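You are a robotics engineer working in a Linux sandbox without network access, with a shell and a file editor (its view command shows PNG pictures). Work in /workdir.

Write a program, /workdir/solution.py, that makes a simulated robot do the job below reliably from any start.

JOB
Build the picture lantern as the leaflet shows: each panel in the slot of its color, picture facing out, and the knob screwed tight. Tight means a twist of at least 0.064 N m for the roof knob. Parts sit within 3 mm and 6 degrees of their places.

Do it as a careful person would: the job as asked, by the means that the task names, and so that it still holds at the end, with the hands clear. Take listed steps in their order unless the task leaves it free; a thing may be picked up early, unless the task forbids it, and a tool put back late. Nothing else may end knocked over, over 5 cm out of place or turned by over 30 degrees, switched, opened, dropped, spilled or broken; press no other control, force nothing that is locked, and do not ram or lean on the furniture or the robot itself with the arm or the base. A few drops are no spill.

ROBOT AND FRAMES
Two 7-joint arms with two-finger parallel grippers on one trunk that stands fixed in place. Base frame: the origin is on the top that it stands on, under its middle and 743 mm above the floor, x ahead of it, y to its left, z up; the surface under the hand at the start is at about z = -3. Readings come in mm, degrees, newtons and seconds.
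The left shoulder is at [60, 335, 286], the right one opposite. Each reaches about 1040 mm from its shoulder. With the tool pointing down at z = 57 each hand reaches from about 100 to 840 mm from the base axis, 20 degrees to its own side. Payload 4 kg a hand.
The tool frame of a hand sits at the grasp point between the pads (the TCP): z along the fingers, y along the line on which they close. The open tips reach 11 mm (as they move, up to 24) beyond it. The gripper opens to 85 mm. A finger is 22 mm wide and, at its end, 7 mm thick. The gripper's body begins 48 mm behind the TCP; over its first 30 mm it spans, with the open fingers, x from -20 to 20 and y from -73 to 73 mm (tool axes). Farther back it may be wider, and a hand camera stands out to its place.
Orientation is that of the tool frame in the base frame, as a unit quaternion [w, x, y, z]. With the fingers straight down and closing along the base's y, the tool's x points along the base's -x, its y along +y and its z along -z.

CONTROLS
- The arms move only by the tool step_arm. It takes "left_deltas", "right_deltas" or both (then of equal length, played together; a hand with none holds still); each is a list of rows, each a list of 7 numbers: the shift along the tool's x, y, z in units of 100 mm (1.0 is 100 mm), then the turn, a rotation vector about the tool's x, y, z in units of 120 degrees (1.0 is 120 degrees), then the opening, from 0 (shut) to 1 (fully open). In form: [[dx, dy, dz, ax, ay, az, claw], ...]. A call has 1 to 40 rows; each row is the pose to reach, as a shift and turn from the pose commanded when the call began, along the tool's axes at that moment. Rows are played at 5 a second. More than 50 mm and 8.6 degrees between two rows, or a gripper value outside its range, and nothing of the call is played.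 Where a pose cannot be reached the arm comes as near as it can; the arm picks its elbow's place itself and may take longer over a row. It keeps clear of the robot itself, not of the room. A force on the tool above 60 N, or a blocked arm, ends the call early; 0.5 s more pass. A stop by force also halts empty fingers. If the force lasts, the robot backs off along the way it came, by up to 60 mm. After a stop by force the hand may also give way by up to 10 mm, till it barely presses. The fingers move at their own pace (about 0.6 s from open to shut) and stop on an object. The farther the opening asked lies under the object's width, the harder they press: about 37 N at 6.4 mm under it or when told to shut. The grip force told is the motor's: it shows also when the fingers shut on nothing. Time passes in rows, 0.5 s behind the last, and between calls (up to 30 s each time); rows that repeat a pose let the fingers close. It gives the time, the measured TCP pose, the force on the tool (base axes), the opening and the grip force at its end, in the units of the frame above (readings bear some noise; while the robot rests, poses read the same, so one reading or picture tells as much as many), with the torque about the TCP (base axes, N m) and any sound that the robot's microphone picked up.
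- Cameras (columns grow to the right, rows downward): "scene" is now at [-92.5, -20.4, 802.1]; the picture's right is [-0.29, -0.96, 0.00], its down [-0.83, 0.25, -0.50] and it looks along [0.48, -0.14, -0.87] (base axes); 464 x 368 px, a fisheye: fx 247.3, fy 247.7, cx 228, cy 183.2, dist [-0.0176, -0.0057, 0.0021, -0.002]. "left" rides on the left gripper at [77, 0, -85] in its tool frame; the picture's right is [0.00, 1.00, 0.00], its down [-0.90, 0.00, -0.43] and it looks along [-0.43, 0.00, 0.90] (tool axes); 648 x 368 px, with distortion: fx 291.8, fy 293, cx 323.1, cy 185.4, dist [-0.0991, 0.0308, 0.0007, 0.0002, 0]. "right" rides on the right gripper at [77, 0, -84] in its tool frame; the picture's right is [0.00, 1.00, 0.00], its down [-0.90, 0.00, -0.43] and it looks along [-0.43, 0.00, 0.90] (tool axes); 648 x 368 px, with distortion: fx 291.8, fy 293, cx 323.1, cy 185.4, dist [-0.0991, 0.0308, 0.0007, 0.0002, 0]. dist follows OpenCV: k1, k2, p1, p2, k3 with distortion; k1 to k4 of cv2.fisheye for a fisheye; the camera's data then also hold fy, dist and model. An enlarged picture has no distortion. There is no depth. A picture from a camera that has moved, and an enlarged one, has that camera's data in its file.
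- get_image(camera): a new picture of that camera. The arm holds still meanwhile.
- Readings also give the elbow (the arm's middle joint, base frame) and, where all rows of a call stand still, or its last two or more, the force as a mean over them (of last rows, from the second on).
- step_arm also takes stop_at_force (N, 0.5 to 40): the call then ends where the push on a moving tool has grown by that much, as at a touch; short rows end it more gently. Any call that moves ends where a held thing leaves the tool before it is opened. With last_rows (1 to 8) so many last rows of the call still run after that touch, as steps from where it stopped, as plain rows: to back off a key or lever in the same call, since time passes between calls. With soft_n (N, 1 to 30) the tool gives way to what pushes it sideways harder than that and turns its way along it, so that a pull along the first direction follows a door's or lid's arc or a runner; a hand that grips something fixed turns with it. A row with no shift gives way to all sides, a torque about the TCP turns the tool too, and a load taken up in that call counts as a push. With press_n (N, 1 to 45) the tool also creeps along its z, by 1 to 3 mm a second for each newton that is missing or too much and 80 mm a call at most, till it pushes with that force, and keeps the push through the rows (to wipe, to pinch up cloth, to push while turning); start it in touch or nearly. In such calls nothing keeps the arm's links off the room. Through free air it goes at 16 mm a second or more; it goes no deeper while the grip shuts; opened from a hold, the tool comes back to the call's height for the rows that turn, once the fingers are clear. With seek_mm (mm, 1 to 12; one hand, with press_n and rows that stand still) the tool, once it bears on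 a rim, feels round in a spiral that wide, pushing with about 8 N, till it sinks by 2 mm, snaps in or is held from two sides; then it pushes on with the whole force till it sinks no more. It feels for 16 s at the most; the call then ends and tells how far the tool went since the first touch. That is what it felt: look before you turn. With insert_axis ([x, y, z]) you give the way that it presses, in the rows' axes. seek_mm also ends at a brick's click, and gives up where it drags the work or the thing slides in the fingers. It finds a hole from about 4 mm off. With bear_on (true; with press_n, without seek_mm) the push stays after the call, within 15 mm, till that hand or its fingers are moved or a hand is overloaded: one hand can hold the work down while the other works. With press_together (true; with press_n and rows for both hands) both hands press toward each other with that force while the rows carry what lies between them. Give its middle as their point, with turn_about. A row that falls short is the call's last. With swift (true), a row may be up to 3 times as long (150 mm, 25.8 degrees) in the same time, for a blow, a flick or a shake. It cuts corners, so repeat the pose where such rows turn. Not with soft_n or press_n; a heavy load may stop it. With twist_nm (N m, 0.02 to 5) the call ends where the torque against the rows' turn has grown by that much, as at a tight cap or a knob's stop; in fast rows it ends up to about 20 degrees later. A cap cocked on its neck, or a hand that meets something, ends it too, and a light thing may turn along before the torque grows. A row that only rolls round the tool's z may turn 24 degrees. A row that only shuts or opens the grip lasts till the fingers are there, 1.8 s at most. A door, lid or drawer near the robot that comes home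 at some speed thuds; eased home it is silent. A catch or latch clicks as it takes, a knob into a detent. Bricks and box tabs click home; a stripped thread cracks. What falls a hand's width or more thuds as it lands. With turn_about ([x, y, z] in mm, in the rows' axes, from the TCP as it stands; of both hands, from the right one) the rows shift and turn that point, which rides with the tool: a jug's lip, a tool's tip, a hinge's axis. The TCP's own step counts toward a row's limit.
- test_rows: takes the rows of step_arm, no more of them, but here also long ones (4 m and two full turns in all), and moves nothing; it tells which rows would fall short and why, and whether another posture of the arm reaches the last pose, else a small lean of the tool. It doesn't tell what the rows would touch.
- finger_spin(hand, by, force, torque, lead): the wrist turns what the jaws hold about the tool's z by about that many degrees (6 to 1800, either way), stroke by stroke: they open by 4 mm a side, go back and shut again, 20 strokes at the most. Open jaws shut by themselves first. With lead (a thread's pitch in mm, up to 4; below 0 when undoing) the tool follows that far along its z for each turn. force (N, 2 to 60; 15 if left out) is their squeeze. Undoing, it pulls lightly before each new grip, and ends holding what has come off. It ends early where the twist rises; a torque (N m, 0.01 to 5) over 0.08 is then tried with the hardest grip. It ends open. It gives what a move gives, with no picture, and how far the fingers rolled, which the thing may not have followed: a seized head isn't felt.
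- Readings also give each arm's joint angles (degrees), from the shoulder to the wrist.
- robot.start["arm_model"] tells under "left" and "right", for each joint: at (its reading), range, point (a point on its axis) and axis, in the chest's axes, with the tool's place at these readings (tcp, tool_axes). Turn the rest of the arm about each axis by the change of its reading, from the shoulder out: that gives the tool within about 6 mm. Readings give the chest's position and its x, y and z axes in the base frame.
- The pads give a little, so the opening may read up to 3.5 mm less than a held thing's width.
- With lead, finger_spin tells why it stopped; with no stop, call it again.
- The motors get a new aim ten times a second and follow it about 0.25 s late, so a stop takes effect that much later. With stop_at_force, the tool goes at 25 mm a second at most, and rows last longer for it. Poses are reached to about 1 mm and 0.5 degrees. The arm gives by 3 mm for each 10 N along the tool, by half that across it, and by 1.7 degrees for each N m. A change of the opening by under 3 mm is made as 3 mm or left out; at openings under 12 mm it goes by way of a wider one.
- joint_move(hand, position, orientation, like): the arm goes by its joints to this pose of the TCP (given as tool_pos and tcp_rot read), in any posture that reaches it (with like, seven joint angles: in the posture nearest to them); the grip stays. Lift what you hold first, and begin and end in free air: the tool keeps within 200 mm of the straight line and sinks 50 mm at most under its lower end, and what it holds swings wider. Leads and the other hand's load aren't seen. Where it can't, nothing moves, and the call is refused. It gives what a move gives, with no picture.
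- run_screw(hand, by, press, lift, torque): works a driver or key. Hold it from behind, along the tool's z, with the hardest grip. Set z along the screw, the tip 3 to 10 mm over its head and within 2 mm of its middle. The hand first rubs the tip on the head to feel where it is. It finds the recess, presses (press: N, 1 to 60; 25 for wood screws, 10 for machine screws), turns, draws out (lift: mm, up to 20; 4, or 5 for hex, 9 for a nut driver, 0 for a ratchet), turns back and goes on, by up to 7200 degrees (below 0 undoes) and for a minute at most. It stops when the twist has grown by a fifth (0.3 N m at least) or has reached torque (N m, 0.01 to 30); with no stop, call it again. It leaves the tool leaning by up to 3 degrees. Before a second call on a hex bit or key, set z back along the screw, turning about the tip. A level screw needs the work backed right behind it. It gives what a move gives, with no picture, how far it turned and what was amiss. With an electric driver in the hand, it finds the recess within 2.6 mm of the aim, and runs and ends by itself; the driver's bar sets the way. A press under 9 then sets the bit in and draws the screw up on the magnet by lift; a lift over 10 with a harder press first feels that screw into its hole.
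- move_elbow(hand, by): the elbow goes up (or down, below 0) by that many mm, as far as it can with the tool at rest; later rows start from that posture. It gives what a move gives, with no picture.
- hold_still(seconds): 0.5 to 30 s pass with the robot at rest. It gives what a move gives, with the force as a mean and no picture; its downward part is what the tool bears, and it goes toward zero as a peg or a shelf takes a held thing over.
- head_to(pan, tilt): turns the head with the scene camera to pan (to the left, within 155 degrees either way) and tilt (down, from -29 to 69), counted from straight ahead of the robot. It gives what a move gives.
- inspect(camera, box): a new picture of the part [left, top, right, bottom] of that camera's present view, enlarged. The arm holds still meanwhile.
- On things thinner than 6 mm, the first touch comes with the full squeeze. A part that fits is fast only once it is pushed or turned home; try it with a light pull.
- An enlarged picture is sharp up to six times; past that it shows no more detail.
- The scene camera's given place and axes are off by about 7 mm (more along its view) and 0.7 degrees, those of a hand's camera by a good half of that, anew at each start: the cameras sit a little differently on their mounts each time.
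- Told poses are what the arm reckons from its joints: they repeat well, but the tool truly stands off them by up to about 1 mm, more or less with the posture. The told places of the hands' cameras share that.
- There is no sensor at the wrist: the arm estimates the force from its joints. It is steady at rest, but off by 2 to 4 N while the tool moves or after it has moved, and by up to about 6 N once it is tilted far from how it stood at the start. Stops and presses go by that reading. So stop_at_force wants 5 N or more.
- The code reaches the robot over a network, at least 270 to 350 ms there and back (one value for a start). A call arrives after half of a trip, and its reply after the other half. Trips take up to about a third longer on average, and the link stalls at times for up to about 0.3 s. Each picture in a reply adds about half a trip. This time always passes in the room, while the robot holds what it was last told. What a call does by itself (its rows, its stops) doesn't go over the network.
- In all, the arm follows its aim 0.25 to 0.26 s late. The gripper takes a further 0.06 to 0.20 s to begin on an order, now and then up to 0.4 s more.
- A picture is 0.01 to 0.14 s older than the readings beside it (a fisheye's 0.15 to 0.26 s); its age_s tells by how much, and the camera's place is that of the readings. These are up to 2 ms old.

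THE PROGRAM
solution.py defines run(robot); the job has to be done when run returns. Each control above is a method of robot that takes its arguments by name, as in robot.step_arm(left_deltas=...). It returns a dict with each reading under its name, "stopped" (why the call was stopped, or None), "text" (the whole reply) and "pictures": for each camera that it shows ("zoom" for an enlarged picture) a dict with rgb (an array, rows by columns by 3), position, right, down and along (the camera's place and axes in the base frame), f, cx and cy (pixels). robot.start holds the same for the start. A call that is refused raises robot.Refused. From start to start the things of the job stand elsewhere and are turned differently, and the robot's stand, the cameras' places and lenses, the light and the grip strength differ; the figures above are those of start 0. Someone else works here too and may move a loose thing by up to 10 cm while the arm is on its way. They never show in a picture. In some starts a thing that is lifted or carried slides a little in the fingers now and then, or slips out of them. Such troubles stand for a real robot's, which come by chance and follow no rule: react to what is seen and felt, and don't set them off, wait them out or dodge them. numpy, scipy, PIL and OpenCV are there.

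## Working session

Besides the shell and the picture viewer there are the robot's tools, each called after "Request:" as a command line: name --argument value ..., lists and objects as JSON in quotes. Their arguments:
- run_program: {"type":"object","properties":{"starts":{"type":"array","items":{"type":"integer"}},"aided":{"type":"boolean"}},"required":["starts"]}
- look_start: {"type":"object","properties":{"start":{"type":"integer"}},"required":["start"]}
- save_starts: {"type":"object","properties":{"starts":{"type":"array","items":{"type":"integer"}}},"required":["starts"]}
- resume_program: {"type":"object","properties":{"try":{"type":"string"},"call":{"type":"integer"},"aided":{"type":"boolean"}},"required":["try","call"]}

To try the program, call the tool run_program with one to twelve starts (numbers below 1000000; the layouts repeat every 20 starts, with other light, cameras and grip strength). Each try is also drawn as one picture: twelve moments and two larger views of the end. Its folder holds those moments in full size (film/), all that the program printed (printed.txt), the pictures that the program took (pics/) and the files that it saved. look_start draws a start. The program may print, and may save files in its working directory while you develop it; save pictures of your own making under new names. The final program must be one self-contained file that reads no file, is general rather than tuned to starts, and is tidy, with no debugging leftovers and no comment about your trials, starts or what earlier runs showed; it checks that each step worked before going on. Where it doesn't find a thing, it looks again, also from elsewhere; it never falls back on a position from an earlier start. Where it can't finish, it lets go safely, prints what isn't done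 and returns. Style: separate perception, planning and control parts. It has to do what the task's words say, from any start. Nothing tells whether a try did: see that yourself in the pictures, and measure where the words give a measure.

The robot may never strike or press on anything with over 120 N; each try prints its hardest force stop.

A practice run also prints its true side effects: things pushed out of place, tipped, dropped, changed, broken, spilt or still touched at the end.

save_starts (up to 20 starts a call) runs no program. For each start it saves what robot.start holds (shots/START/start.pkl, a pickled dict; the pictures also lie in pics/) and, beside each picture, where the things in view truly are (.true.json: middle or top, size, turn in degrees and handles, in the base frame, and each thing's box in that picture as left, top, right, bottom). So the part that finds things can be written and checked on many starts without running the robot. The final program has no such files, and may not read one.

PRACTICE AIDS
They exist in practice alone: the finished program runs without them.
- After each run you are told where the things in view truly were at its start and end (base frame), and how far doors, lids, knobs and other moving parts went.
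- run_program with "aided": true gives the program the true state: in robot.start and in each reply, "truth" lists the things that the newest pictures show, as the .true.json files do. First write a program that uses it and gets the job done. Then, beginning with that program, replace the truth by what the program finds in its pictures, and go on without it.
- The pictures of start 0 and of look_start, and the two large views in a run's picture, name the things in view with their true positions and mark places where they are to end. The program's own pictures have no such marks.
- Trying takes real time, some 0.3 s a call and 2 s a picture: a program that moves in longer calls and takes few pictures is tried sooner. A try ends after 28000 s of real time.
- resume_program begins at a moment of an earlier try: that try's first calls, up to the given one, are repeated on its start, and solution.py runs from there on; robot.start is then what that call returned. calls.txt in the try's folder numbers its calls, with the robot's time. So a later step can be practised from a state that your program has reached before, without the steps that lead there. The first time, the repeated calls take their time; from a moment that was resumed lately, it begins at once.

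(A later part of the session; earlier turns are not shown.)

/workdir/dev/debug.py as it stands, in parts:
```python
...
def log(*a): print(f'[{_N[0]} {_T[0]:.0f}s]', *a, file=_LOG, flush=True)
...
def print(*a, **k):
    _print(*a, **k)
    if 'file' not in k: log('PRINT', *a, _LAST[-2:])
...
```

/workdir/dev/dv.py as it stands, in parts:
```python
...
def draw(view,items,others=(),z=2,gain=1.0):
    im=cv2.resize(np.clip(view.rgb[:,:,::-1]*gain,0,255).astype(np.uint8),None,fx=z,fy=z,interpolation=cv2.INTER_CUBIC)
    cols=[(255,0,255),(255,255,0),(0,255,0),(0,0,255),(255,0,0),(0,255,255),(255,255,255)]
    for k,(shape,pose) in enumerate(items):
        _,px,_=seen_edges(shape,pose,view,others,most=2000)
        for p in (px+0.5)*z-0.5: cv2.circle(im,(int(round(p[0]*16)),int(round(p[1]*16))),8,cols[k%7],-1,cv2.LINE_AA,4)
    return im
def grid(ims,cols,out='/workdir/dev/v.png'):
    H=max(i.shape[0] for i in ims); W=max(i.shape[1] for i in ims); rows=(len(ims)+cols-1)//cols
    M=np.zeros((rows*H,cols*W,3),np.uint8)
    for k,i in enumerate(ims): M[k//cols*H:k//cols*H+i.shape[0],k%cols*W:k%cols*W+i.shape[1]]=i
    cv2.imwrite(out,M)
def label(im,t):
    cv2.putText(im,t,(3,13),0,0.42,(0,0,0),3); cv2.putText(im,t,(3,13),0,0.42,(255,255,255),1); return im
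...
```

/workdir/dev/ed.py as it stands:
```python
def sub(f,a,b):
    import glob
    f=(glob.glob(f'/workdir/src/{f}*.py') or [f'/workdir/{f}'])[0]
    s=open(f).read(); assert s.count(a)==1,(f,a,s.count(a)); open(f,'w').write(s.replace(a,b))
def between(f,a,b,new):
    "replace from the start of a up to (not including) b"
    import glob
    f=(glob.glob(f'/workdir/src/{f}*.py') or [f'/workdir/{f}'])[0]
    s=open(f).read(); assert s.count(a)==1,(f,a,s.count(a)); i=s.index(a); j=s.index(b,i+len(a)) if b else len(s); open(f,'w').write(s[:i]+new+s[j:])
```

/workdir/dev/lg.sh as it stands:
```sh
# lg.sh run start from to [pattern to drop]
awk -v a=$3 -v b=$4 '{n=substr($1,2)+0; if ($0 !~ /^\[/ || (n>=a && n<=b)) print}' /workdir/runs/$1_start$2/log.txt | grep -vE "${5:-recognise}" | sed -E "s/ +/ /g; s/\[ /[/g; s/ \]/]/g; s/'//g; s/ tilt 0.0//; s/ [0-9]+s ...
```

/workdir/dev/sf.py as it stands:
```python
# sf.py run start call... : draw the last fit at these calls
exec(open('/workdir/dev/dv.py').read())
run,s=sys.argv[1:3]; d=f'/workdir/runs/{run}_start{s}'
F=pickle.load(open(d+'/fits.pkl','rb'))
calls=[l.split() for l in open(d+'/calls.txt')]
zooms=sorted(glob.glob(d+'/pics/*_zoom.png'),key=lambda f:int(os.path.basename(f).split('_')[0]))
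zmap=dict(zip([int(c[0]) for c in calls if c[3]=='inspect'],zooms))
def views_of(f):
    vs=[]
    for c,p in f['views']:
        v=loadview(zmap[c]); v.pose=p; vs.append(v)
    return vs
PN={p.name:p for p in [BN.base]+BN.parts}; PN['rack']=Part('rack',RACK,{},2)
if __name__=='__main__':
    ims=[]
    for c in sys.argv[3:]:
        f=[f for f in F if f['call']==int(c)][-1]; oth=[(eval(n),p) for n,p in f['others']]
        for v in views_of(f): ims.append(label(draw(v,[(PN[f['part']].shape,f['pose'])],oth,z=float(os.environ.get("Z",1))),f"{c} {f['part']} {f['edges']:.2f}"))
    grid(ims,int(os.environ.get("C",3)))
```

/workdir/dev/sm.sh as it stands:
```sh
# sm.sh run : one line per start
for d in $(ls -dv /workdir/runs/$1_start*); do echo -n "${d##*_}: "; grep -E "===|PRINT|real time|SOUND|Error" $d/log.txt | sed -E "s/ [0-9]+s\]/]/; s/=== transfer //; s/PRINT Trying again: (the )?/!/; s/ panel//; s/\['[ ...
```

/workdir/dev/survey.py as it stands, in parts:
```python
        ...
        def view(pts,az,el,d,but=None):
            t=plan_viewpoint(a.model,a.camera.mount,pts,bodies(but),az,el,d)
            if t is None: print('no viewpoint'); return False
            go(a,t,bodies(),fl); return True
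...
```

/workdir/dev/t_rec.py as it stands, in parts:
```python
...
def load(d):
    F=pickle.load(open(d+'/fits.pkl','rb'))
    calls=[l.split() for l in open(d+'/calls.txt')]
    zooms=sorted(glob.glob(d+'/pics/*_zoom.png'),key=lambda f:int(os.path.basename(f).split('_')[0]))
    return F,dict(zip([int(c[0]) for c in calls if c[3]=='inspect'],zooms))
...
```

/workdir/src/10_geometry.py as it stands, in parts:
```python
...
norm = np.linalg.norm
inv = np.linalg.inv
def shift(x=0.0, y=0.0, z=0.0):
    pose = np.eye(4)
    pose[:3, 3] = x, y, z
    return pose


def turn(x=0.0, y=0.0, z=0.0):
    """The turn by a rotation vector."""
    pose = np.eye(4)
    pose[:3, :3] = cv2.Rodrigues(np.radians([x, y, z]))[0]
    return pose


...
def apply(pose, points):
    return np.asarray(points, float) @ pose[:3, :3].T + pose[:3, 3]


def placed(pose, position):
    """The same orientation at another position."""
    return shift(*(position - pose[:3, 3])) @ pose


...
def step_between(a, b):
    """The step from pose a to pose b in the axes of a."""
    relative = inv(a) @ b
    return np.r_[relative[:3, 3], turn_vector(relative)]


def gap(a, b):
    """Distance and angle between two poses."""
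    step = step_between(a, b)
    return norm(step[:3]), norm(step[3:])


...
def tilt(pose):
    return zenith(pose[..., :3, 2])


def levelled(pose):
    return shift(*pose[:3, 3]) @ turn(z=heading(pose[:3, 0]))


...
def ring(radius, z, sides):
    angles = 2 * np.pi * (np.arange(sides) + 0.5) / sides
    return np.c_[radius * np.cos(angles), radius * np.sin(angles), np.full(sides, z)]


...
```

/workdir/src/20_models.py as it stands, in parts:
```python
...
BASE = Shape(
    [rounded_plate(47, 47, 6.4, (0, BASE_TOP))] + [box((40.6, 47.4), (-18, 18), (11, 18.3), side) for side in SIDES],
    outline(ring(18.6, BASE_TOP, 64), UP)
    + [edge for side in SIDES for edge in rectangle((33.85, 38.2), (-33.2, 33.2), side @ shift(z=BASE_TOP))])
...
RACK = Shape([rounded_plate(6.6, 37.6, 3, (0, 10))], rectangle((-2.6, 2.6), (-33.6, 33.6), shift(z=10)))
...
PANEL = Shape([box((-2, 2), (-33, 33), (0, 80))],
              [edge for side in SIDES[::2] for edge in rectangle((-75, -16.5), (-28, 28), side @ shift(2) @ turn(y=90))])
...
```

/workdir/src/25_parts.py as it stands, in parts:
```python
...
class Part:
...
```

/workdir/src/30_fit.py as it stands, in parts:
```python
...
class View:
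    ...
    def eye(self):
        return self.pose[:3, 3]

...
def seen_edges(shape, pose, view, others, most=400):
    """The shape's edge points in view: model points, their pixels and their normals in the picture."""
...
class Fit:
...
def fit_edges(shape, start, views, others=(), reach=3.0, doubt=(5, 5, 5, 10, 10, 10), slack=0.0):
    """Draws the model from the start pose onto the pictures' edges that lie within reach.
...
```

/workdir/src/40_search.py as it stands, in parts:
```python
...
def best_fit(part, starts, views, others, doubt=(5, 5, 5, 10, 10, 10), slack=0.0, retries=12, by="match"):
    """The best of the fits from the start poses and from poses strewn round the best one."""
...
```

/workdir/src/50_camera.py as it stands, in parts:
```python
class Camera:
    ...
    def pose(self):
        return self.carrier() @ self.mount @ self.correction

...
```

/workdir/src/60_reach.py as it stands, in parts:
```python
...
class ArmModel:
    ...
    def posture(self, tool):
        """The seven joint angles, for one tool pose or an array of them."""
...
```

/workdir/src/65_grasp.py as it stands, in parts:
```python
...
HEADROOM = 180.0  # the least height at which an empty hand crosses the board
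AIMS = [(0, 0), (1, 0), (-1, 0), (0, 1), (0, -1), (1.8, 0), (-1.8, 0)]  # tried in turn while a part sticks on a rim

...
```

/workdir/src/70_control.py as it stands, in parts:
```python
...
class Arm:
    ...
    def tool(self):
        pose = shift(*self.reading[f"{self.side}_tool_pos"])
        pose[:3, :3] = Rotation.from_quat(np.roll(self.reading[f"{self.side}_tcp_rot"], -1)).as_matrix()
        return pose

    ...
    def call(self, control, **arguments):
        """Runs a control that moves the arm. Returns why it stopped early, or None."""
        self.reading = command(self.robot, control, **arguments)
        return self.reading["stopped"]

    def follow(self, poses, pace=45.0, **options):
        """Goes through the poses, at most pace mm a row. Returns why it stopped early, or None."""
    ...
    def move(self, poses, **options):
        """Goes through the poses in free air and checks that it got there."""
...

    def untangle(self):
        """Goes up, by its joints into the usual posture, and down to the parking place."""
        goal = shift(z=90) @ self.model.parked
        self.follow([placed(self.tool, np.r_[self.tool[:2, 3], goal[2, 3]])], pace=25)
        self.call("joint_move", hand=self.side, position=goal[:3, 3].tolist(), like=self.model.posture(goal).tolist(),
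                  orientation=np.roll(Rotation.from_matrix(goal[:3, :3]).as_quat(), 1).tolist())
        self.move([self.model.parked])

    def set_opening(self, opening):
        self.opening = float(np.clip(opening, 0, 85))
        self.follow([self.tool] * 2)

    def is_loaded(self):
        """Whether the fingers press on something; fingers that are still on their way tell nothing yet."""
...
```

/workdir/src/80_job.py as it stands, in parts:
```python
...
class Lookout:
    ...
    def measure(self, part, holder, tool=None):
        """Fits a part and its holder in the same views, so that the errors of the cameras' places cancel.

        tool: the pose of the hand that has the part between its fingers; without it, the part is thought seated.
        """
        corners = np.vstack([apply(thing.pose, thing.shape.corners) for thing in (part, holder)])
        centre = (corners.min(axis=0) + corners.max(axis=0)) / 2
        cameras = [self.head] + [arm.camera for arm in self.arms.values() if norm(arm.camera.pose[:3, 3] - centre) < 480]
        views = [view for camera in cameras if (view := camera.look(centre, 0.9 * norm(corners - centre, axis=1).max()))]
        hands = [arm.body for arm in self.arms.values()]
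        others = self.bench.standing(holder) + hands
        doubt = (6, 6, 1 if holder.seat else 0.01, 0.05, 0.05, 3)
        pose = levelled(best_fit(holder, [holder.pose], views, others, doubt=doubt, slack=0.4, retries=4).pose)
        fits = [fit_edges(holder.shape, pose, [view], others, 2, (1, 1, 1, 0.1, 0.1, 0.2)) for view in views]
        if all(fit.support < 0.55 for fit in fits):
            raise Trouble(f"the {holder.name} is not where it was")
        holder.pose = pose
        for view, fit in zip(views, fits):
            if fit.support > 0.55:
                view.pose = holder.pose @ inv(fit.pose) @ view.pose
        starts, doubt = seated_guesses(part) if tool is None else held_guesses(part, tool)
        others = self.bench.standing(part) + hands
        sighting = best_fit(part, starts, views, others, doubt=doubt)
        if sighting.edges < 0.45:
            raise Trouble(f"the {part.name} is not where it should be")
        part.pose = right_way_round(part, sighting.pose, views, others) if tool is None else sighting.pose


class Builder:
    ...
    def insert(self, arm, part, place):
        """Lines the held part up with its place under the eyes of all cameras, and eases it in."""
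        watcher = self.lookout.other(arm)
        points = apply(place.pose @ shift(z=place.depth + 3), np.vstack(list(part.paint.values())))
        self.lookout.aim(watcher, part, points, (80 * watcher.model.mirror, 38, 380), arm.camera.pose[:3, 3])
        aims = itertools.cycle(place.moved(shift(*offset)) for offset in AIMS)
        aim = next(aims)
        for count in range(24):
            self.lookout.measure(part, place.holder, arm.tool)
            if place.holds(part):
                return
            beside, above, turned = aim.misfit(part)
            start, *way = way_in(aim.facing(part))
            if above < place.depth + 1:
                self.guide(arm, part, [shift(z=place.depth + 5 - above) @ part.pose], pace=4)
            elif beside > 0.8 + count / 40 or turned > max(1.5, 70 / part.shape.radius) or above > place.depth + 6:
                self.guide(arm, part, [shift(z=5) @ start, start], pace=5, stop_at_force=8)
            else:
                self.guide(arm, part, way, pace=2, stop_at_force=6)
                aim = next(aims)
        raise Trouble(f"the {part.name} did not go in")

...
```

Request:
run_program --starts '[67,77]'

```text
start 67: the program ran to its end; ended at 1505 s after 731 calls; force stops 0; side effects: none; picture: runs/033_start67/film.png
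truly, at the start (base frame, mm): tulip panel middle [295.0, -87.0, 39.0], turned -85.0 degrees; sun panel middle [266.0, 227.0, 39.0], turned -85.0 degrees; leaf panel middle [275.0, 123.0, 39.0], turned -85.0 degrees; snowflake panel middle [304.0, -191.0, 39.0], turned -85.0 degrees; battery tea light middle [146.0, 237.0, 17.0], turned 53.0 degrees; lantern roof middle [104.0, -126.0, 25.0], turned 121.0 degrees; lantern leaflet middle [487.0, 41.0, 124.0], turned -90.0 degrees; folded yellow t-shirt middle [404.0, -415.0, 30.0], turned -83.0 degrees; folded yellow t-shirt middle [415.0, -421.0, 9.0], turned -86.0 degrees; shirts board middle [403.0, -418.0, -5.0], turned -85.0 degrees; lantern board middle [217.0, 12.0, 1.0], turned -85.0 degrees; lantern base middle [168.0, 7.0, 8.0], turned -85.0 degrees; yellow t-shirt middle [305.0, 459.0, 24.0], its own corners (two of the hem, then the upper outer ends) [[318.0, 394.0, -8.0], [309.0, 442.0, -8.0], [401.0, 502.0, -8.0], [238.0, 398.0, -8.0]], the middle of its top edge [311.0, 538.0, -7.0], 19% lying open
truly, at the end (base frame, mm): tulip panel middle [130.0, 4.0, 43.0], turned -86.0 degrees; sun panel middle [171.0, -31.0, 43.0], turned 4.0 degrees; leaf panel middle [203.0, 10.0, 43.0], turned 94.0 degrees; snowflake panel middle [165.0, 44.0, 43.0], turned -176.0 degrees; battery tea light middle [168.0, 7.0, 30.0], turned 128.0 degrees; lantern roof middle [167.0, 6.0, 100.0], turned 94.0 degrees; roof knob middle [167.0, 6.0, 131.0], turned 3.0 degrees; folded yellow t-shirt middle [404.0, -415.0, 30.0], turned -83.0 degrees; yellow t-shirt middle [305.0, 459.0, 24.0], its own corners (two of the hem, then the upper outer ends) [[318.0, 394.0, -8.0], [309.0, 442.0, -8.0], [401.0, 502.0, -8.0],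 [238.0, 398.0, -8.0]], the middle of its top edge [311.0, 538.0, -7.0], 19% lying open; folded yellow t-shirt middle [415.0, -421.0, 9.0], turned -86.0 degrees; shirts board middle [403.0, -418.0, -5.0], turned -85.0 degrees
Trying again: the blue panel did not go in.
Trying again: the blue panel did not go in.

start 77: the program ran to its end; ended at 1076 s after 483 calls; force stops 0; side effects: none; picture: runs/033_start77/film.png
truly, at the start (base frame, mm): tulip panel middle [388.0, -123.0, 40.0], turned -86.0 degrees; sun panel middle [367.0, 191.0, 40.0], turned -86.0 degrees; leaf panel middle [374.0, 86.0, 40.0], turned -86.0 degrees; snowflake panel middle [396.0, -228.0, 40.0], turned -86.0 degrees; battery tea light middle [306.0, 263.0, 14.0], turned 136.0 degrees; lantern roof middle [246.0, -143.0, 26.0], turned 0.0 degrees; roof knob middle [146.0, -231.0, 4.0], turned 89.0 degrees; lantern leaflet middle [568.0, 85.0, 124.0], turned -89.0 degrees; yellow t-shirt middle [412.0, 422.0, 25.0], its own corners (two of the hem, then the upper outer ends) [[423.0, 357.0, -7.0], [415.0, 405.0, -7.0], [509.0, 462.0, -7.0], [343.0, 363.0, -7.0]], the middle of its top edge [420.0, 501.0, -7.0], 19% lying open; lantern board middle [313.0, -23.0, 2.0], turned -86.0 degrees; lantern base middle [264.0, -26.0, 9.0], turned -86.0 degrees; folded yellow t-shirt middle [489.0, -454.0, 31.0], turned -85.0 degrees; folded yellow t-shirt middle [501.0, -461.0, 10.0], turned -87.0 degrees; shirts board middle [488.0, -457.0, -4.0], turned -86.0 degrees
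truly, at the end (base frame, mm): tulip panel middle [226.0, -28.0, 44.0], turned -87.0 degrees; sun panel middle [265.0, -64.0, 44.0], turned 3.0 degrees; leaf panel middle [301.0, -25.0, 44.0], turned 93.0 degrees; battery tea light middle [264.0, -27.0, 31.0], turned 163.0 degrees; lantern roof middle [263.0, -27.0, 101.0], turned 3.0 degrees; roof knob middle [263.0, -27.0, 132.0], turned -13.0 degrees; yellow t-shirt middle [412.0, 422.0, 25.0], its own corners (two of the hem, then the upper outer ends) [[423.0, 357.0, -7.0], [415.0, 405.0, -7.0], [509.0, 462.0, -7.0], [343.0, 363.0, -7.0]], the middle of its top edge [420.0, 501.0, -7.0], 19% lying open; folded yellow t-shirt middle [489.0, -454.0, 31.0], turned -85.0 degrees; folded yellow t-shirt middle [501.0, -461.0, 10.0], turned -87.0 degrees; shirts board middle [488.0, -457.0, -4.0], turned -86.0 degrees
```

```bash
cd /workdir; sh dev/sm.sh 033; grep -n "=== transfer blue" runs/033_start67/log.txt | head -1; a=$(grep "=== transfer blue" runs/033_start67/log.txt | head -1 | sed -E 's/\[([0-9]+).*/\1/'); sh dev/lg.sh 033 67 $a $((a+66)) 'recognise|follow_base' | sed -E 's/blue panel //; s/ yaw.*//' | cut -c1-130; grep -n -B6 -A2 "joint_move" runs/032_start77/calls.txt | tr '\n' ';';  grep -B4 -A2 joint_move runs/033_start77/log.txt | cut -c1-140
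```

```text
start67: [73]tea light [121]orange [161]blue [271]!blue did not go in.  [297]blue [408]!blue did not go in.  [433]blue [469]yellow [505]green [544]roof [578]knob [731]real time 2366 cpu 258 

start77: [66]tea light [107]orange [146]blue [183]yellow [223]green [264]roof [303]knob [328]roof [339]knob [483]real time 1459 cpu 154 

93:[161 316s] === transfer blue panel
[161] === transfer blue panel
[164] travel right [398. -258. 218.] lean 17 [28 22 34 103 -21 75 -20]
[167] travel right [352. -88. 218.] lean 17 [37 27 -11 92 10 78 15]
[168] picture_side -1.321
[168] examine [305.7 -191. 0.2]
[168] plan right final True c1.1 w 4 26 pitch 0 leans 3 0 to base [163.5 42.2 3.5]
[169] travel right [300. -192. 126.] lean 3 [18 13 -15 134 9 31 55]
[170] confirm [306. -190.5 0.]
[172] opening -6 4.0 [302.4 -190.8 70.3] [-2.8, 1.9, 0.9]
[173] guide 1 short [0.44 0.12 0.17 0. -0. -0.] F [-2. 0.7 -0.4] w 4.0
[174] travel right [163. 52. 126.] lean 0 [68 26 -8 111 5 43 -75]
[175] travel left [245. 217. 259.] lean 27 [-6 -3 -2 125 -24 73 -51]
[178] measure [10.32 -3.87 53.05 -0.11 -0.26 -0.36] [0.70/0.47, 0.73/0.70] base [166.5 6.3 -0.5]
[179] guide 2 short [-0.07 -1.17 0.55 -0.22 -0.25 -0.24] F [-2.1 0.7 2.2] w 4.0
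[182] measure [0.03 -0.5 15.76 -0.15 -0.26 -0.1] [0.66/0.49, 0.81/0.69] base [166.6 6.2 -0.6]
[183] STOP step_arm stopped in row 23 (right hand): touch
[183] guide 22 short [-0.17 0.9 13.54 0.45 0.29 0.36] F [-0.4 1.3 1.] w 4.0
[186] measure [-0.1 0.8 12.4 0.53 0.48 0.35] [0.67/0.50, 0.83/0.69] base [166.6 6.2 -0.6]
[187] guide 1 short [-0.15 0.13 0.39 -0.01 -0.11 0.] F [-0.4 1.6 1.1] w 4.0
[190] measure [-0.15 0.87 19.94 0.36 0.19 0.27] [0.67/0.55, 0.74/0.69] base [166.6 6.2 -0.6]
[191] guide 2 short [0.27 -0.23 -0.25 -0.1 0.21 -0.18] F [-2.8 2.2 -0.5] w 4.0
[194] measure [0.28 0.05 15.9 0.07 0.74 0.02] [0.67/0.50, 0.81/0.69] base [166.6 6.2 -0.6]
[195] STOP step_arm stopped in row 23 (right hand): touch
[195] guide 22 short [-0.61 0.05 13.09 -0.09 -0.28 0.02] F [-1.5 1.3 -0.9] w 4.0
[198] measure [1.31 -0.11 12.45 0.06 -0.42 0.16] [0.67/0.50, 0.81/0.69] base [166.6 6.2 -0.6]
[199] guide 1 short [0.5 -0.05 -0.25 -0. -0. 0.] F [-1.3 1.8 -0.9] w 4.0
[202] measure [0.45 0.32 18.47 0.17 -0.01 0.12] [0.68/0.49, 0.79/0.68] base [166.6 6.3 -0.6]
[203] guide 2 short [-0.54 0.5 -0.43 0.17 -0.01 0.12] F [-2.8 0.5 -0.6] w 4.0
[206] measure [-0.17 -0.06 18.36 -0.17 -0.85 0.06] [0.66/0.50, 0.81/0.66] base [166.6 6.2 -0.6]
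[207] STOP step_arm stopped in row 19 (right hand): touch
[207] guide 22 short [0.66 -0.32 14.35 0.1 0.05 0.06] F [-1.6 0.7 4.] w 4.0
[210] measure [-0.87 -0.15 12.36 0.21 0.42 -0.13] [0.68/0.51, 0.83/0.67] base [166.6 6.2 -0.6]
[211] guide 1 short [-0.09 -0.14 -1.73 -0.11 0. -0.] F [-2.1 -0.1 1.] w 4.0
[214] measure [-0.42 -0.75 18.48 -0.26 -0.08 -0.19] [0.66/0.52, 0.79/0.67] base [166.6 6.3 -0.6]
[215] guide 2 short [0.13 -0.09 0.58 -0.26 -0.08 -0.19] F [-1.8 0.2 0.2] w 4.0
[218] measure [0.01 0.86 17.79 -0.42 -0.24 -0.2] [0.68/0.51, 0.79/0.68] base [166.6 6.3 -0.6]
[219] STOP step_arm stopped in row 24 (right hand): touch
[219] guide 22 short [-0.29 0.48 13.77 0.17 0.08 -0.2] F [-3.7 2.2 0.7] w 4.0
[222] measure [-0.71 1.53 12.4 0.61 0.79 -0.09] [0.68/0.52, 0.77/0.68] base [166.5 6.4 -0.6]
[223] guide 1 short [0.08 -0.35 -0.19 -0.11 0.01 -0.] F [-2.8 1.9 -0.7] w 4.0
[226] measure [-0.5 1.44 19.36 0.48 0.49 -0.24] [0.66/0.51, 0.76/0.68] base [166.6 6.2 -0.6]
[227] guide 2 short [-0.47 0.34 0.27 -0.11 0.05 0.22] F [-0.3 2.4 0.9] w 4.0
[318 630s]   travel left [ 252. -219.   53.] lean 33 [ 81  43   7 112 -50  -9  30]
[319 632s]   guide 1 short [ 0.11  0.54  0.11  0.12 -0.07 -0.03] F [-1.   1.8  3.9] w 25.7
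[320 634s]   opening 37 36.3 [ 251.5 -219.    27.9] [-0.5, 0.7, 2.5]
[323 643s]   travel left [409. 465. 306.] lean 0 [ 34  19  75  97 -19  79  44]
[325 649s]    joint_move None [-20   8   2  81   0  91  22]
[327 650s]   follow_base [263.9 -27.3  -0.1] yaw 4.1 tilt 0.0 0.78/1.00 
[328 650s] === transfer roof
```

```bash
cd /workdir; cat > dev/sf2.py <<'E'
# sf2.py run start call : holder and part drawn together, with the per-view corrections
exec(open('/workdir/dev/sf.py').read().split("if __name__")[0])
np.set_printoptions(precision=2, suppress=True, legacy='1.25')
ims=[]
for c in sys.argv[3:]:
    h,f=[f for f in F if f['call']==int(c)][-2:]
    ho=[(eval(n),p) for n,p in h['others']]; oth=[(eval(n),p) for n,p in f['others']]
    for v0,v in zip(views_of(h),views_of(f)):
        fit=fit_edges(PN[h['part']].shape,h['pose'],[v0],ho,2,(1,1,1,.1,.1,.2))
        print(c,'eye',v.eye.round(),'support',round(fit.support,2),'shift',step_between(h['pose'],fit.pose),'points',len(seen_edges(PN[h['part']].shape,h['pose'],v,ho)[0]))
        ims.append(label(draw(v,[(PN[h['part']].shape,h['pose']),(PN[f['part']].shape,f['pose'])],[o for o in ho if o[0] is not PANEL or gap(o[1],f['pose'])[0]>30],z=float(os.environ.get("Z",1))),f"{c} {f['edges']:.2f}"))
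grid(ims,int(os.environ.get("C",3)))
E
C=2 Z=1.1 python3 dev/sf2.py 033 67 186; grep -E "calibrate|head|follow_base" runs/033_start67/log.txt | head -8 | cut -c1-150
```

```text
186 eye [-99.  -7. 795.] support 0.88 shift [-0.24 -0.14 -0.19  0.   -0.01 -0.04] points 190
186 eye [288. 310. 298.] support 0.39 shift [-0.02  0.58 -0.45 -0.    0.01  0.02] points 155
186 eye [238.  52. 177.] support 0.83 shift [ 0.41  0.05  0.12 -0.   -0.   -0.02] points 169
[26 50s] calibrate 5 [-0.62  0.28  5.29  0.07 -0.17 -0.18] [168.7   6.4  -2.3] yaw 5.8 tilt 0.0
[43 91s] calibrate 5 [ 0.1   3.35 -3.93  0.08 -0.1   0.45] [167.4   6.5  -0.5] yaw 5.2 tilt 0.0
[46 101s] head [ 7.32  1.79 -0.41 -0.22  0.78  0.26] turn 0.0 
[47 101s]   follow_base [167.1   6.4  -0.5] yaw 5.1 tilt 0.0 0.94/1.00 
[115 224s]   follow_base [167.1   6.4  -0.5] yaw 5.1 tilt 0.0 0.94/1.00 
[156 316s]   follow_base [166.7   6.3  -0.5] yaw 5.1 tilt 0.0 0.94/1.00 
[292 543s]   follow_base [166.5   6.7  -0.6] yaw 5.2 tilt 0.0 0.93/1.00 
[428 770s]   follow_base [166.9   7.   -0.7] yaw 5.0 tilt 0.0 0.93/1.00 
```

View /workdir/dev/v.png

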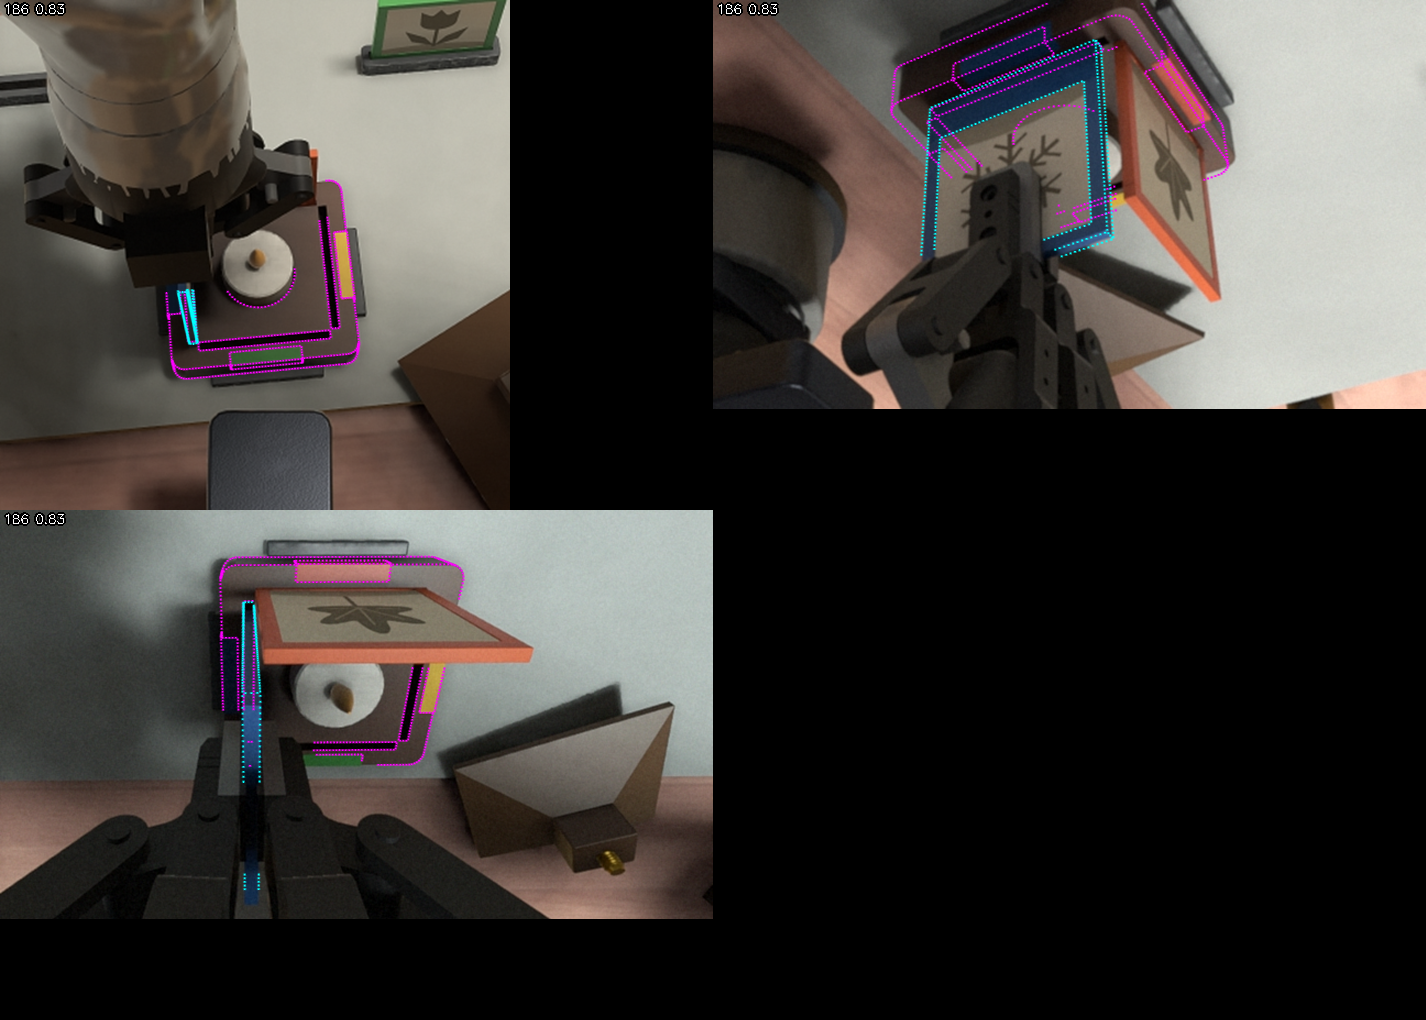

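```bash
cd /workdir; sh dev/lg.sh 033 67 433 465 'recognise|follow_base|travel' | sed -E 's/blue panel //; s/ yaw.*//' | cut -c1-130; grep " plan " runs/033_start67/log.txt | sed -n 3,7p | cut -c1-110; cat > dev/t_bias.py <<'E'
import sys,re; sys.argv=['x','/workdir/src']
exec(open('/workdir/dev/t_rec.py').read().split("if __name__")[0])
np.set_printoptions(precision=2, suppress=True, legacy='1.25')
R=[]
for d in sorted(glob.glob('/workdir/runs/02[67]*')+glob.glob('/workdir/runs/03[13]*')):
    F,zmap=load(d)
    cal=[np.array([float(x) for x in re.findall(r'-?\d+\.\d*',l.split('] [')[-1])][:4]) for l in open(d+'/log.txt') if 'calibrate' in l]
    B=[shift(*c[:3])@turn(z=c[3]) for c in cal]; last=None
    for i,h in enumerate(F):
        if h['by']=='measure' and h['part']=='base' and i+1<len(F) and F[i+1]['part']!=last:
            last=F[i+1]['part']; ho=[(eval(n),q) for n,q in h['others']]; tools=[q for n,q in h['others'] if n.startswith('gripper')]
            for v in views_of(h,zmap):
                who='head' if v.eye[2]>700 else ('left','right')[int(np.argmin([abs(norm(v.eye-t[:3,3])-114) for t in tools]))]
                role='head' if who=='head' else 'hold' if norm(v.eye-h['pose'][:3,3])<270 else 'watch'
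                fit=fit_edges(BASE,h['pose'],[v],ho,2,(1,1,1,.1,.1,.2))
                top=np.array([0,0,18.]); sh=(apply(fit.pose,top)-apply(h['pose'],top))@v.pose[:3,:2]
                pred=(B[0][:3,3]-B[1][:3,3])@v.pose[:3,:2]
                R.append(dict(d=d[-11:],call=h['call'],part=last,who=who,role=role,sup=fit.support,sh=sh,pred=pred))
pickle.dump(R,open('/workdir/dev/bias.pkl','wb'))
for who,role in (('head','head'),('left','hold'),('right','hold'),('left','watch'),('right','watch')):
    r=[x for x in R if x['who']==who and x['role']==role]; s=np.array([x['sup'] for x in r]); g=[x for x in r if x['sup']>0.6]
    a=np.array([x['sh'] for x in g]); p=np.array([x['pred'] for x in g])
    print(who,role,len(r),'support pct',np.percentile(s,[0,2,10,50]),'n<.55',(s<.55).sum(),'shift rms',np.sqrt((a**2).mean(0)),'max',abs(a).max(0),'slope',(a*p).sum(0)/(p*p).sum(0),'pred rms',np.sqrt((p**2).mean(0)))
print([(x['d'],x['call'],x['part'][:5],x['who'],x['role'],round(x['sup'],2)) for x in R if x['sup']<0.55])
E
python3 dev/t_bias.py
```

```text
[433] === transfer blue panel
[438] picture_side 1.213
[438] examine [277.7 122.4 -2.5]
[438] plan left final True c0.7 w 4 26 pitch 0 leans 0 0 to base [163.7 42.8 3.3]
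[440] confirm [278.8 122.1 -2.3]
[442] opening -6 4.0 [278.1 122. 68.7] [-2.0, -0.6, 2.7]
[443] guide 1 short [0.22 -0.41 0.1 0. -0. 0.] F [-0.4 -0.7 0.6] w 4.0
[448] measure [9.56 0.06 54.62 0.34 0.04 -0.05] [0.81/0.96, 0.91/0.65] base [166.7 7. -0.7]
[449] guide 2 short [0.43 0.83 -0.77 0.45 -0.08 -0.05] F [-2. 0.7 2.5] w 4.0
[452] measure [0.07 0.3 16.75 0.23 0.07 0.] [0.75/0.96, 0.89/0.66] base [166.6 7.1 -0.7]
[453] STOP step_arm stopped in row 28 (left hand): touch
[453] guide 22 short [-0.95 -0.86 2.05 -0.22 0.21 0.12] F [-0.1 -0.3 4.1] w 4.0
[456] measure [0.29 -0.12 0.49 -0.09 -0.35 0.36] [0.80/0.97, 0.86/0.64] base [167. 6.5 -0.7]
[457] opening 15 14.8 [164.1 42.3 72.8] [-0.2, -0.2, 3.9]
[461] picture_side 0.784
[461] measure [0.7 -0.12 0.03 0.21 2.06 0.34] [0.74/0.96, 0.90/0.68] base [167. 6.3 -0.7]
[168 331s] plan right final True c1.1 w 4 26 pitch 0 leans 3 0 to base [163.5  42.2   3.5] yaw 95.1 tilt 0.0
[272 503s] plan right final False c6.5 w 4.0 4.0 pitch 0 leans 0 0 to rack [276.4 121.9  -0.6] yaw -174.8 tilt
[303 557s] plan right final True c0.7 w 4 26 pitch 0 leans 7 0 to base [163.3  42.6   3.4] yaw 95.2 tilt 0.0
[409 731s] plan right final False c6.5 w 4.0 4.0 pitch 0 leans 0 0 to rack [276.7 122.4  -0.7] yaw -174.8 tilt
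[438 783s] plan left final True c0.7 w 4 26 pitch 0 leans 0 0 to base [163.7  42.8   3.3] yaw 95.0 tilt 0.0
head head 192 support pct [0.66 0.69 0.75 0.87] n<.55 0 shift rms [0.19 0.34] max [0.56 1.2 ] slope [-0.06 -0.25] pred rms [0.57 0.41]
left hold 100 support pct [0.6  0.64 0.73 0.84] n<.55 0 shift rms [0.59 0.74] max [1.92 2.  ] slope [0.8  0.98] pred rms [0.61 0.67]
right hold 73 support pct [0.66 0.67 0.72 0.87] n<.55 0 shift rms [0.23 0.35] max [0.54 1.14] slope [-0.05 -0.04] pred rms [0.52 0.72]
left watch 92 support pct [0.58 0.67 0.74 0.84] n<.55 0 shift rms [0.61 0.76] max [2.34 2.06] slope [0.89 0.79] pred rms [0.48 0.79]
right watch 119 support pct [0.63 0.65 0.73 0.86] n<.55 0 shift rms [0.24 0.27] max [0.81 1.16] slope [-0.1 -0. ] pred rms [0.58 0.75]
[]
```

```bash
cd /workdir; ls shots/3/pics | head -3; cat > dev/t_bias2.py <<'E'
import sys,re; sys.argv=['x','/workdir/src']
exec(open('/workdir/dev/t_rec.py').read().split("if __name__")[0])
np.set_printoptions(precision=2, suppress=True, legacy='1.25')
def truth(s):
    T={}
    for f in glob.glob(f'/workdir/shots/{s%20}/pics/*.true.json'):
        j=json.load(open(f)); 
        for t in (j if isinstance(j,list) else next(v for v in j.values() if isinstance(v,list))): T[t['name']]=t
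    return T
E={'left':[],'right':[]}; Y=[]; CB=[]
for d in sorted(glob.glob('/workdir/runs/02[567]*')+glob.glob('/workdir/runs/03[13]*')):
    F,zmap=load(d); T=truth(int(d.split('start')[-1]))
    cal=[np.array([float(x) for x in re.findall(r'-?\d+\.\d*',l.split('] [')[-1])][:4]) for l in open(d+'/log.txt') if 'calibrate' in l]
    key='centre' if 'centre' in T['lantern base'] else 'middle'
    tb=np.array(T['lantern base'][key],float); ty=T['lantern base']['yaw']+90
    CB.append([np.r_[c[:2]-tb[:2],c[3]-ty] for c in cal])
    for name,tn,k,who in (('tea light','battery tea light',0,'left'),('roof','lantern roof',1,'right')):
        f=next(f for f in F if f['by'] in('examine','look_from_two_sides') and f['part']==name)
        if tilt(f['pose'])>3 or tn not in T: continue
        t=np.array(T[tn][key],float); p=f['pose'][:3,3]; B=shift(*cal[k][:3])@turn(z=cal[k][3]); TB=shift(*tb)@turn(z=ty)
        e=[(p-t)[:2],(p-cal[k][:3]+tb-t)[:2],(apply(TB@inv(B),p)-t)[:2]]
        if norm(e[0])<6: E[who].append(norm(e,axis=1))
    last=None
    for i,h in enumerate(F):
        if h['by']=='measure' and h['part']=='base' and 'panel' in F[min(i+1,len(F)-1)]['part'] and F[i+1]['part']!=last:
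            last=F[i+1]['part']; ho=[(eval(n),q) for n,q in h['others']]; vs=views_of(h,zmap)
            if len(vs)==3:
                y=[step_between(h['pose'],fit_edges(BASE,h['pose'],[v],ho,2.5,(1,1,1,.1,.1,2)).pose)[5] for v in vs]
                Y.append((y[1]-y[2],cal[0][3]-cal[1][3]))
print('calibrated base error rms (x,y,yaw) left,right',np.sqrt((np.array(CB)**2).mean(0)))
for k,v in E.items(): print(k,len(v),'rms error raw / shifted / shifted+turned',np.sqrt((np.array(v)**2).mean(0)))
Y=np.array(Y); print('yaw between hand views rms',Y.std(0),'slope',(Y[:,0]@Y[:,1])/(Y[:,1]@Y[:,1]),'rest',(Y[:,0]-Y[:,1]).std())
E
python3 dev/t_bias2.py
```

```text
000_left.json
000_left.png
000_left.true.jsonTraceback (most recent call last):
  File "/workdir/dev/t_bias2.py", line 14, in <module>
    key='centre' if 'centre' in T['lantern base'] else 'middle'
                                ~^^^^^^^^^^^^^^^^
KeyError: 'lantern base'
```

```bash
cd /workdir; ls shots; python3 - <<'E'
import json
j=json.load(open('/workdir/shots/3/pics/000_scene.true.json'))
print(str(j)[:500])
E
```

```text
0
1
10
11
12
13
14
15
16
17
18
19
2
3
4
5
6
7
8
9
{'time_s': 0.0, 'things': [{'name': 'tulip panel', 'centre': [355.0, -26.0, 41.0], 'size': [66.0, 4.0, 80.0], 'yaw': -97.0, 'tilt': 3, 'foot_top_z': [1.0, 81.0], 'box': [164, 142, 185, 156]}, {'name': 'sun panel', 'centre': [393.0, 287.0, 41.0], 'size': [66.0, 4.0, 80.0], 'yaw': -97.0, 'tilt': 3, 'foot_top_z': [1.0, 81.0], 'box': [83, 167, 107, 180]}, {'name': 'leaf panel', 'centre': [380.0, 183.0, 41.0], 'size': [66.0, 4.0, 80.0], 'yaw': -97.0, 'tilt': 3, 'foot_top_z': [1.0, 81.0], 'box': [108,
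```

```bash
cd /workdir; sed -i "s/^    key='centre' if.*/    key='centre'\n    if 'lantern base' not in T: continue/" dev/t_bias2.py; python3 dev/t_bias2.py
```

```text
calibrated base error rms (x,y,yaw) left,right [[0.51 0.56 0.29]
 [0.43 0.48 0.29]]
left 28 rms error raw / shifted / shifted+turned [0.81 1.06 1.48]
right 32 rms error raw / shifted / shifted+turned [0.89 1.09 1.37]
yaw between hand views rms [0.22 0.19] slope 1.0587426409728957 rest 0.10577048731774615
```

```bash
cd /workdir; cat > dev/t_bias3.py <<'E'
import sys,re; sys.argv=['x','/workdir/src']
exec(open('/workdir/dev/t_rec.py').read().split("if __name__")[0])
np.set_printoptions(precision=2, suppress=True, legacy='1.25')
d='/workdir/runs/033_start67'; F,zmap=load(d)
cal=[np.array([float(x) for x in re.findall(r'-?\d+\.\d*',l.split('] [')[-1])][:4]) for l in open(d+'/log.txt') if 'calibrate' in l]
B=[shift(*c[:3])@turn(z=c[3]) for c in cal]; bias=B[1]@inv(B[0])
for c in (186,198,210,222,234,246):
    ff=[f for f in F if f['call']==c]
    if not ff: continue
    h,f=ff[-2:]; p=PN[f['part']]
    ho=[(eval(n),q) for n,q in h['others']]; oth=[(eval(n),q) for n,q in f['others']]
    vs=views_of(h,zmap); vs[1].pose=bias@vs[1].pose
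    s=best_fit(PN['base'],h['starts'],vs,ho,**h['kw']); pose=levelled(s.pose)
    fits=[fit_edges(BASE,pose,[v],ho,2,(1,1,1,.1,.1,.2)) for v in vs]
    for v,fit in zip(vs,fits):
        if fit.support>0.55: v.pose=pose@inv(fit.pose)@v.pose
    r=best_fit(p,f['starts'],vs,oth,**f['kw'])
    print(c,'old',step_between(h['pose']@p.seat.offset,f['pose'])[:3],round(f['edges'],2),'new',step_between(pose@p.seat.offset,r.pose)[:3],round(r.edges,2),'supports',[round(x.support,2) for x in fits],'watcher rest',step_between(pose,fits[1].pose)[:3])
E
python3 dev/t_bias3.py
```

```text
186 old [-0.12  0.8  12.42] 0.83 new [-0.26  3.56 14.13] 0.87 supports [0.88, 0.79, 0.83] watcher rest [ 1.3  -0.48 -0.55]
198 old [ 1.31 -0.11 12.45] 0.81 new [ 1.47  2.38 14.71] 0.86 supports [0.88, 0.85, 0.84] watcher rest [ 1.34 -0.44 -0.62]
210 old [-0.87 -0.15 12.36] 0.83 new [-0.75  2.34 14.41] 0.88 supports [0.88, 0.79, 0.82] watcher rest [ 1.21 -0.52 -0.63]
222 old [-0.71  1.53 12.4 ] 0.77 new [-0.72  4.29 14.13] 0.82 supports [0.87, 0.78, 0.83] watcher rest [ 1.32 -0.53 -0.52]
234 old [-0.06 -2.16 11.33] 0.75 new [ 0.17  0.39 13.1 ] 0.77 supports [0.86, 0.85, 0.84] watcher rest [ 1.38 -0.56 -0.59]
246 old [ 0.46  0.76 11.93] 0.79 new [ 1.17  3.06 14.39] 0.83 supports [0.86, 0.85, 0.82] watcher rest [ 1.33 -0.47 -0.65]
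```

```bash
cd /workdir; cat > dev/t_bias4.py <<'E'
import sys,re; K=int(sys.argv[1]); sys.argv=['x','/workdir/src']
exec(open('/workdir/dev/t_rec.py').read().split("if __name__")[0])
PN['rack']=Part('rack',RACK,{},2)
np.set_printoptions(precision=2, suppress=True, legacy='1.25')
D=(1,1,1,.1,.1,.2); rng=np.random.default_rng(K); R=[]
def best(fs): return max(fs,key=lambda f:f.support)
for d in sorted(glob.glob('/workdir/runs/027*')+glob.glob('/workdir/runs/03[13]*')+['/workdir/runs/026_start21'])[K::2]:
    F,zmap=load(d); last=None
    for i,h in enumerate(F[:-1]):
        if h['by']=='measure' and 'slack' in h['kw'] and ((h['part'],F[i+1]['part'])!=last or (d[-2:]=='67' and h['call'] in(186,198))):
            last=(h['part'],F[i+1]['part']); ho=[(eval(n),q) for n,q in h['others']]; S=PN[h['part']].shape; P=h['pose']
            for v in views_of(h,zmap):
                if v.eye[2]>700 and rng.random()<0.6: continue
                def around(P,r,n): return [shift(*v.pose[:3,:3]@o)@P for o in ring(r,0,n)]
                ref=best([fit_edges(S,s,[v],ho,2,D) for s in [P]+around(P,2.5,5)]); old=fit_edges(S,P,[v],ho,2,D)
                def e(f): return norm((apply(f.pose,S.middle)-apply(ref.pose,S.middle))@v.pose[:3,:2])
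                if e(old)>0.6: print(d[-11:],h['call'],h['part'],'dist',round(norm(v.eye-P[:3,3])),f'old {old.support:.2f} wide {ref.support:.2f} apart {e(old):.1f} shift {e(Fit(P,0)):.1f}',flush=True)
                a=rng.uniform(0,6.28); Q=shift(*v.pose[:3,:2]@[3.5*np.cos(a),3.5*np.sin(a)])@ref.pose
                f2=fit_edges(S,Q,[v],ho,2,D); f5=fit_edges(S,Q,[v],ho,5,(3,3,3,.1,.1,.2))
                R.append((h['part'],[e(f)<0.6 for f in (f2,f5,best([f2,f5]),best([f2]+[fit_edges(S,s,[v],ho,2,D) for s in around(Q,2.5,5)]))]))
for k in('base','roof','rack'):
    r=[x[1] for x in R if x[0]==k]
    if r: print(k,len(r),'recovered from 3.5 mm: reach2, reach5, both, ring',np.mean(r,axis=0))
E
(python3 dev/t_bias4.py 0 > dev/p0.txt 2>&1 &  python3 dev/t_bias4.py 1 > dev/p1.txt 2>&1; wait); cat dev/p0.txt dev/p1.txt
```

```text
026_start21 393 rack dist 413 old 0.60 wide 0.82 apart 4.0 shift 3.9
base 238 recovered from 3.5 mm: reach2, reach5, both, ring [0.05 0.98 0.98 1.  ]
roof 62 recovered from 3.5 mm: reach2, reach5, both, ring [0.73 1.   1.   1.  ]
rack 2 recovered from 3.5 mm: reach2, reach5, both, ring [0.  0.5 0.5 1. ]
033_start67 178 base dist 443 old 0.58 wide 0.89 apart 3.0 shift 3.4
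033_start67 186 base dist 443 old 0.39 wide 0.76 apart 3.2 shift 3.3
033_start67 198 base dist 443 old 0.44 wide 0.81 apart 3.2 shift 3.4
033_start67 278 rack dist 223 old 0.77 wide 0.78 apart 0.7 shift 1.6
033_start67 315 base dist 441 old 0.55 wide 0.88 apart 2.9 shift 2.9
033_start67 415 rack dist 219 old 0.77 wide 0.78 apart 0.6 shift 1.6
base 222 recovered from 3.5 mm: reach2, reach5, both, ring [0.04 0.97 0.97 1.  ]
roof 52 recovered from 3.5 mm: reach2, reach5, both, ring [0.73 1.   1.   1.  ]
rack 6 recovered from 3.5 mm: reach2, reach5, both, ring [0.   0.83 0.83 1.  ]
```

```bash
cd /workdir/dev; cat > e13.py <<'E'
from ed import *
open('/workdir/src/30_fit.py','a').write('''

def fit_in_view(shape, pose, view, others):
    """Where one view shows a body of known pose; the camera's place may be off by a few mm."""
    starts = [pose] + [shift(*view.pose[:3, :3] @ offset) @ pose for offset in ring(2.5, 0, 5)]
    fits = (fit_edges(shape, start, [view], others, 2, (1, 1, 1, 0.1, 0.1, 0.2)) for start in starts)
    return max(fits, key=attrgetter("support"))
''')
sub('80','fits = [fit_edges(holder.shape, pose, [view], others, 2, (1, 1, 1, 0.1, 0.1, 0.2)) for view in views]','fits = [fit_in_view(holder.shape, pose, view, others) for view in views]')
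between('65','AIMS = [','\n\n\n','''# Offsets that are tried in turn while a part sticks on a rim.
AIMS = [(0, 0), (1, 0), (-1, 0), (0, 1), (0, -1), (1.8, 0), (-1.8, 0), (0, 2.2), (0, -2.2)]''')
sub('80','for count in range(24):','for count in range(30):')
between('70','    def untangle(self):','    def set_opening','''    def untangle(self):
        """Goes up, by its joints into the usual posture if it can, and down to the parking place."""
        goal = shift(z=90) @ self.model.parked
        self.follow([placed(self.tool, np.r_[self.tool[:2, 3], goal[2, 3]])], pace=25)
        try:
            self.call("joint_move", hand=self.side, like=self.model.posture(goal).tolist(),
                      position=goal[:3, 3].tolist(),
                      orientation=np.roll(Rotation.from_matrix(goal[:3, :3]).as_quat(), 1).tolist())
        except Trouble:
            self.move([goal], pace=25)
        self.move([self.model.parked])

''')
E
python3 e13.py; cd ..; sh dev/mk.sh dev/debug.py; awk 'length>120' src/*.py | wc -l; python3 - <<'E'
import sys; sys.argv=['x','/workdir/src']
exec(open('/workdir/dev/t_rec.py').read().split("if __name__")[0])
F,zmap=load('/workdir/runs/033_start67'); h=[f for f in F if f['call']==186][0]
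t=time.time(); print([round(fit_in_view(BASE,h['pose'],v,[(eval(n),q) for n,q in h['others']]).support,2) for v in views_of(h,zmap)],round(time.time()-t,2),AIMS)
E
```

```text
1813 solution.py
0
[0.88, 0.76, 0.83] 0.56 [(0, 0), (1, 0), (-1, 0), (0, 1), (0, -1), (1.8, 0), (-1.8, 0), (0, 2.2), (0, -2.2)]
```

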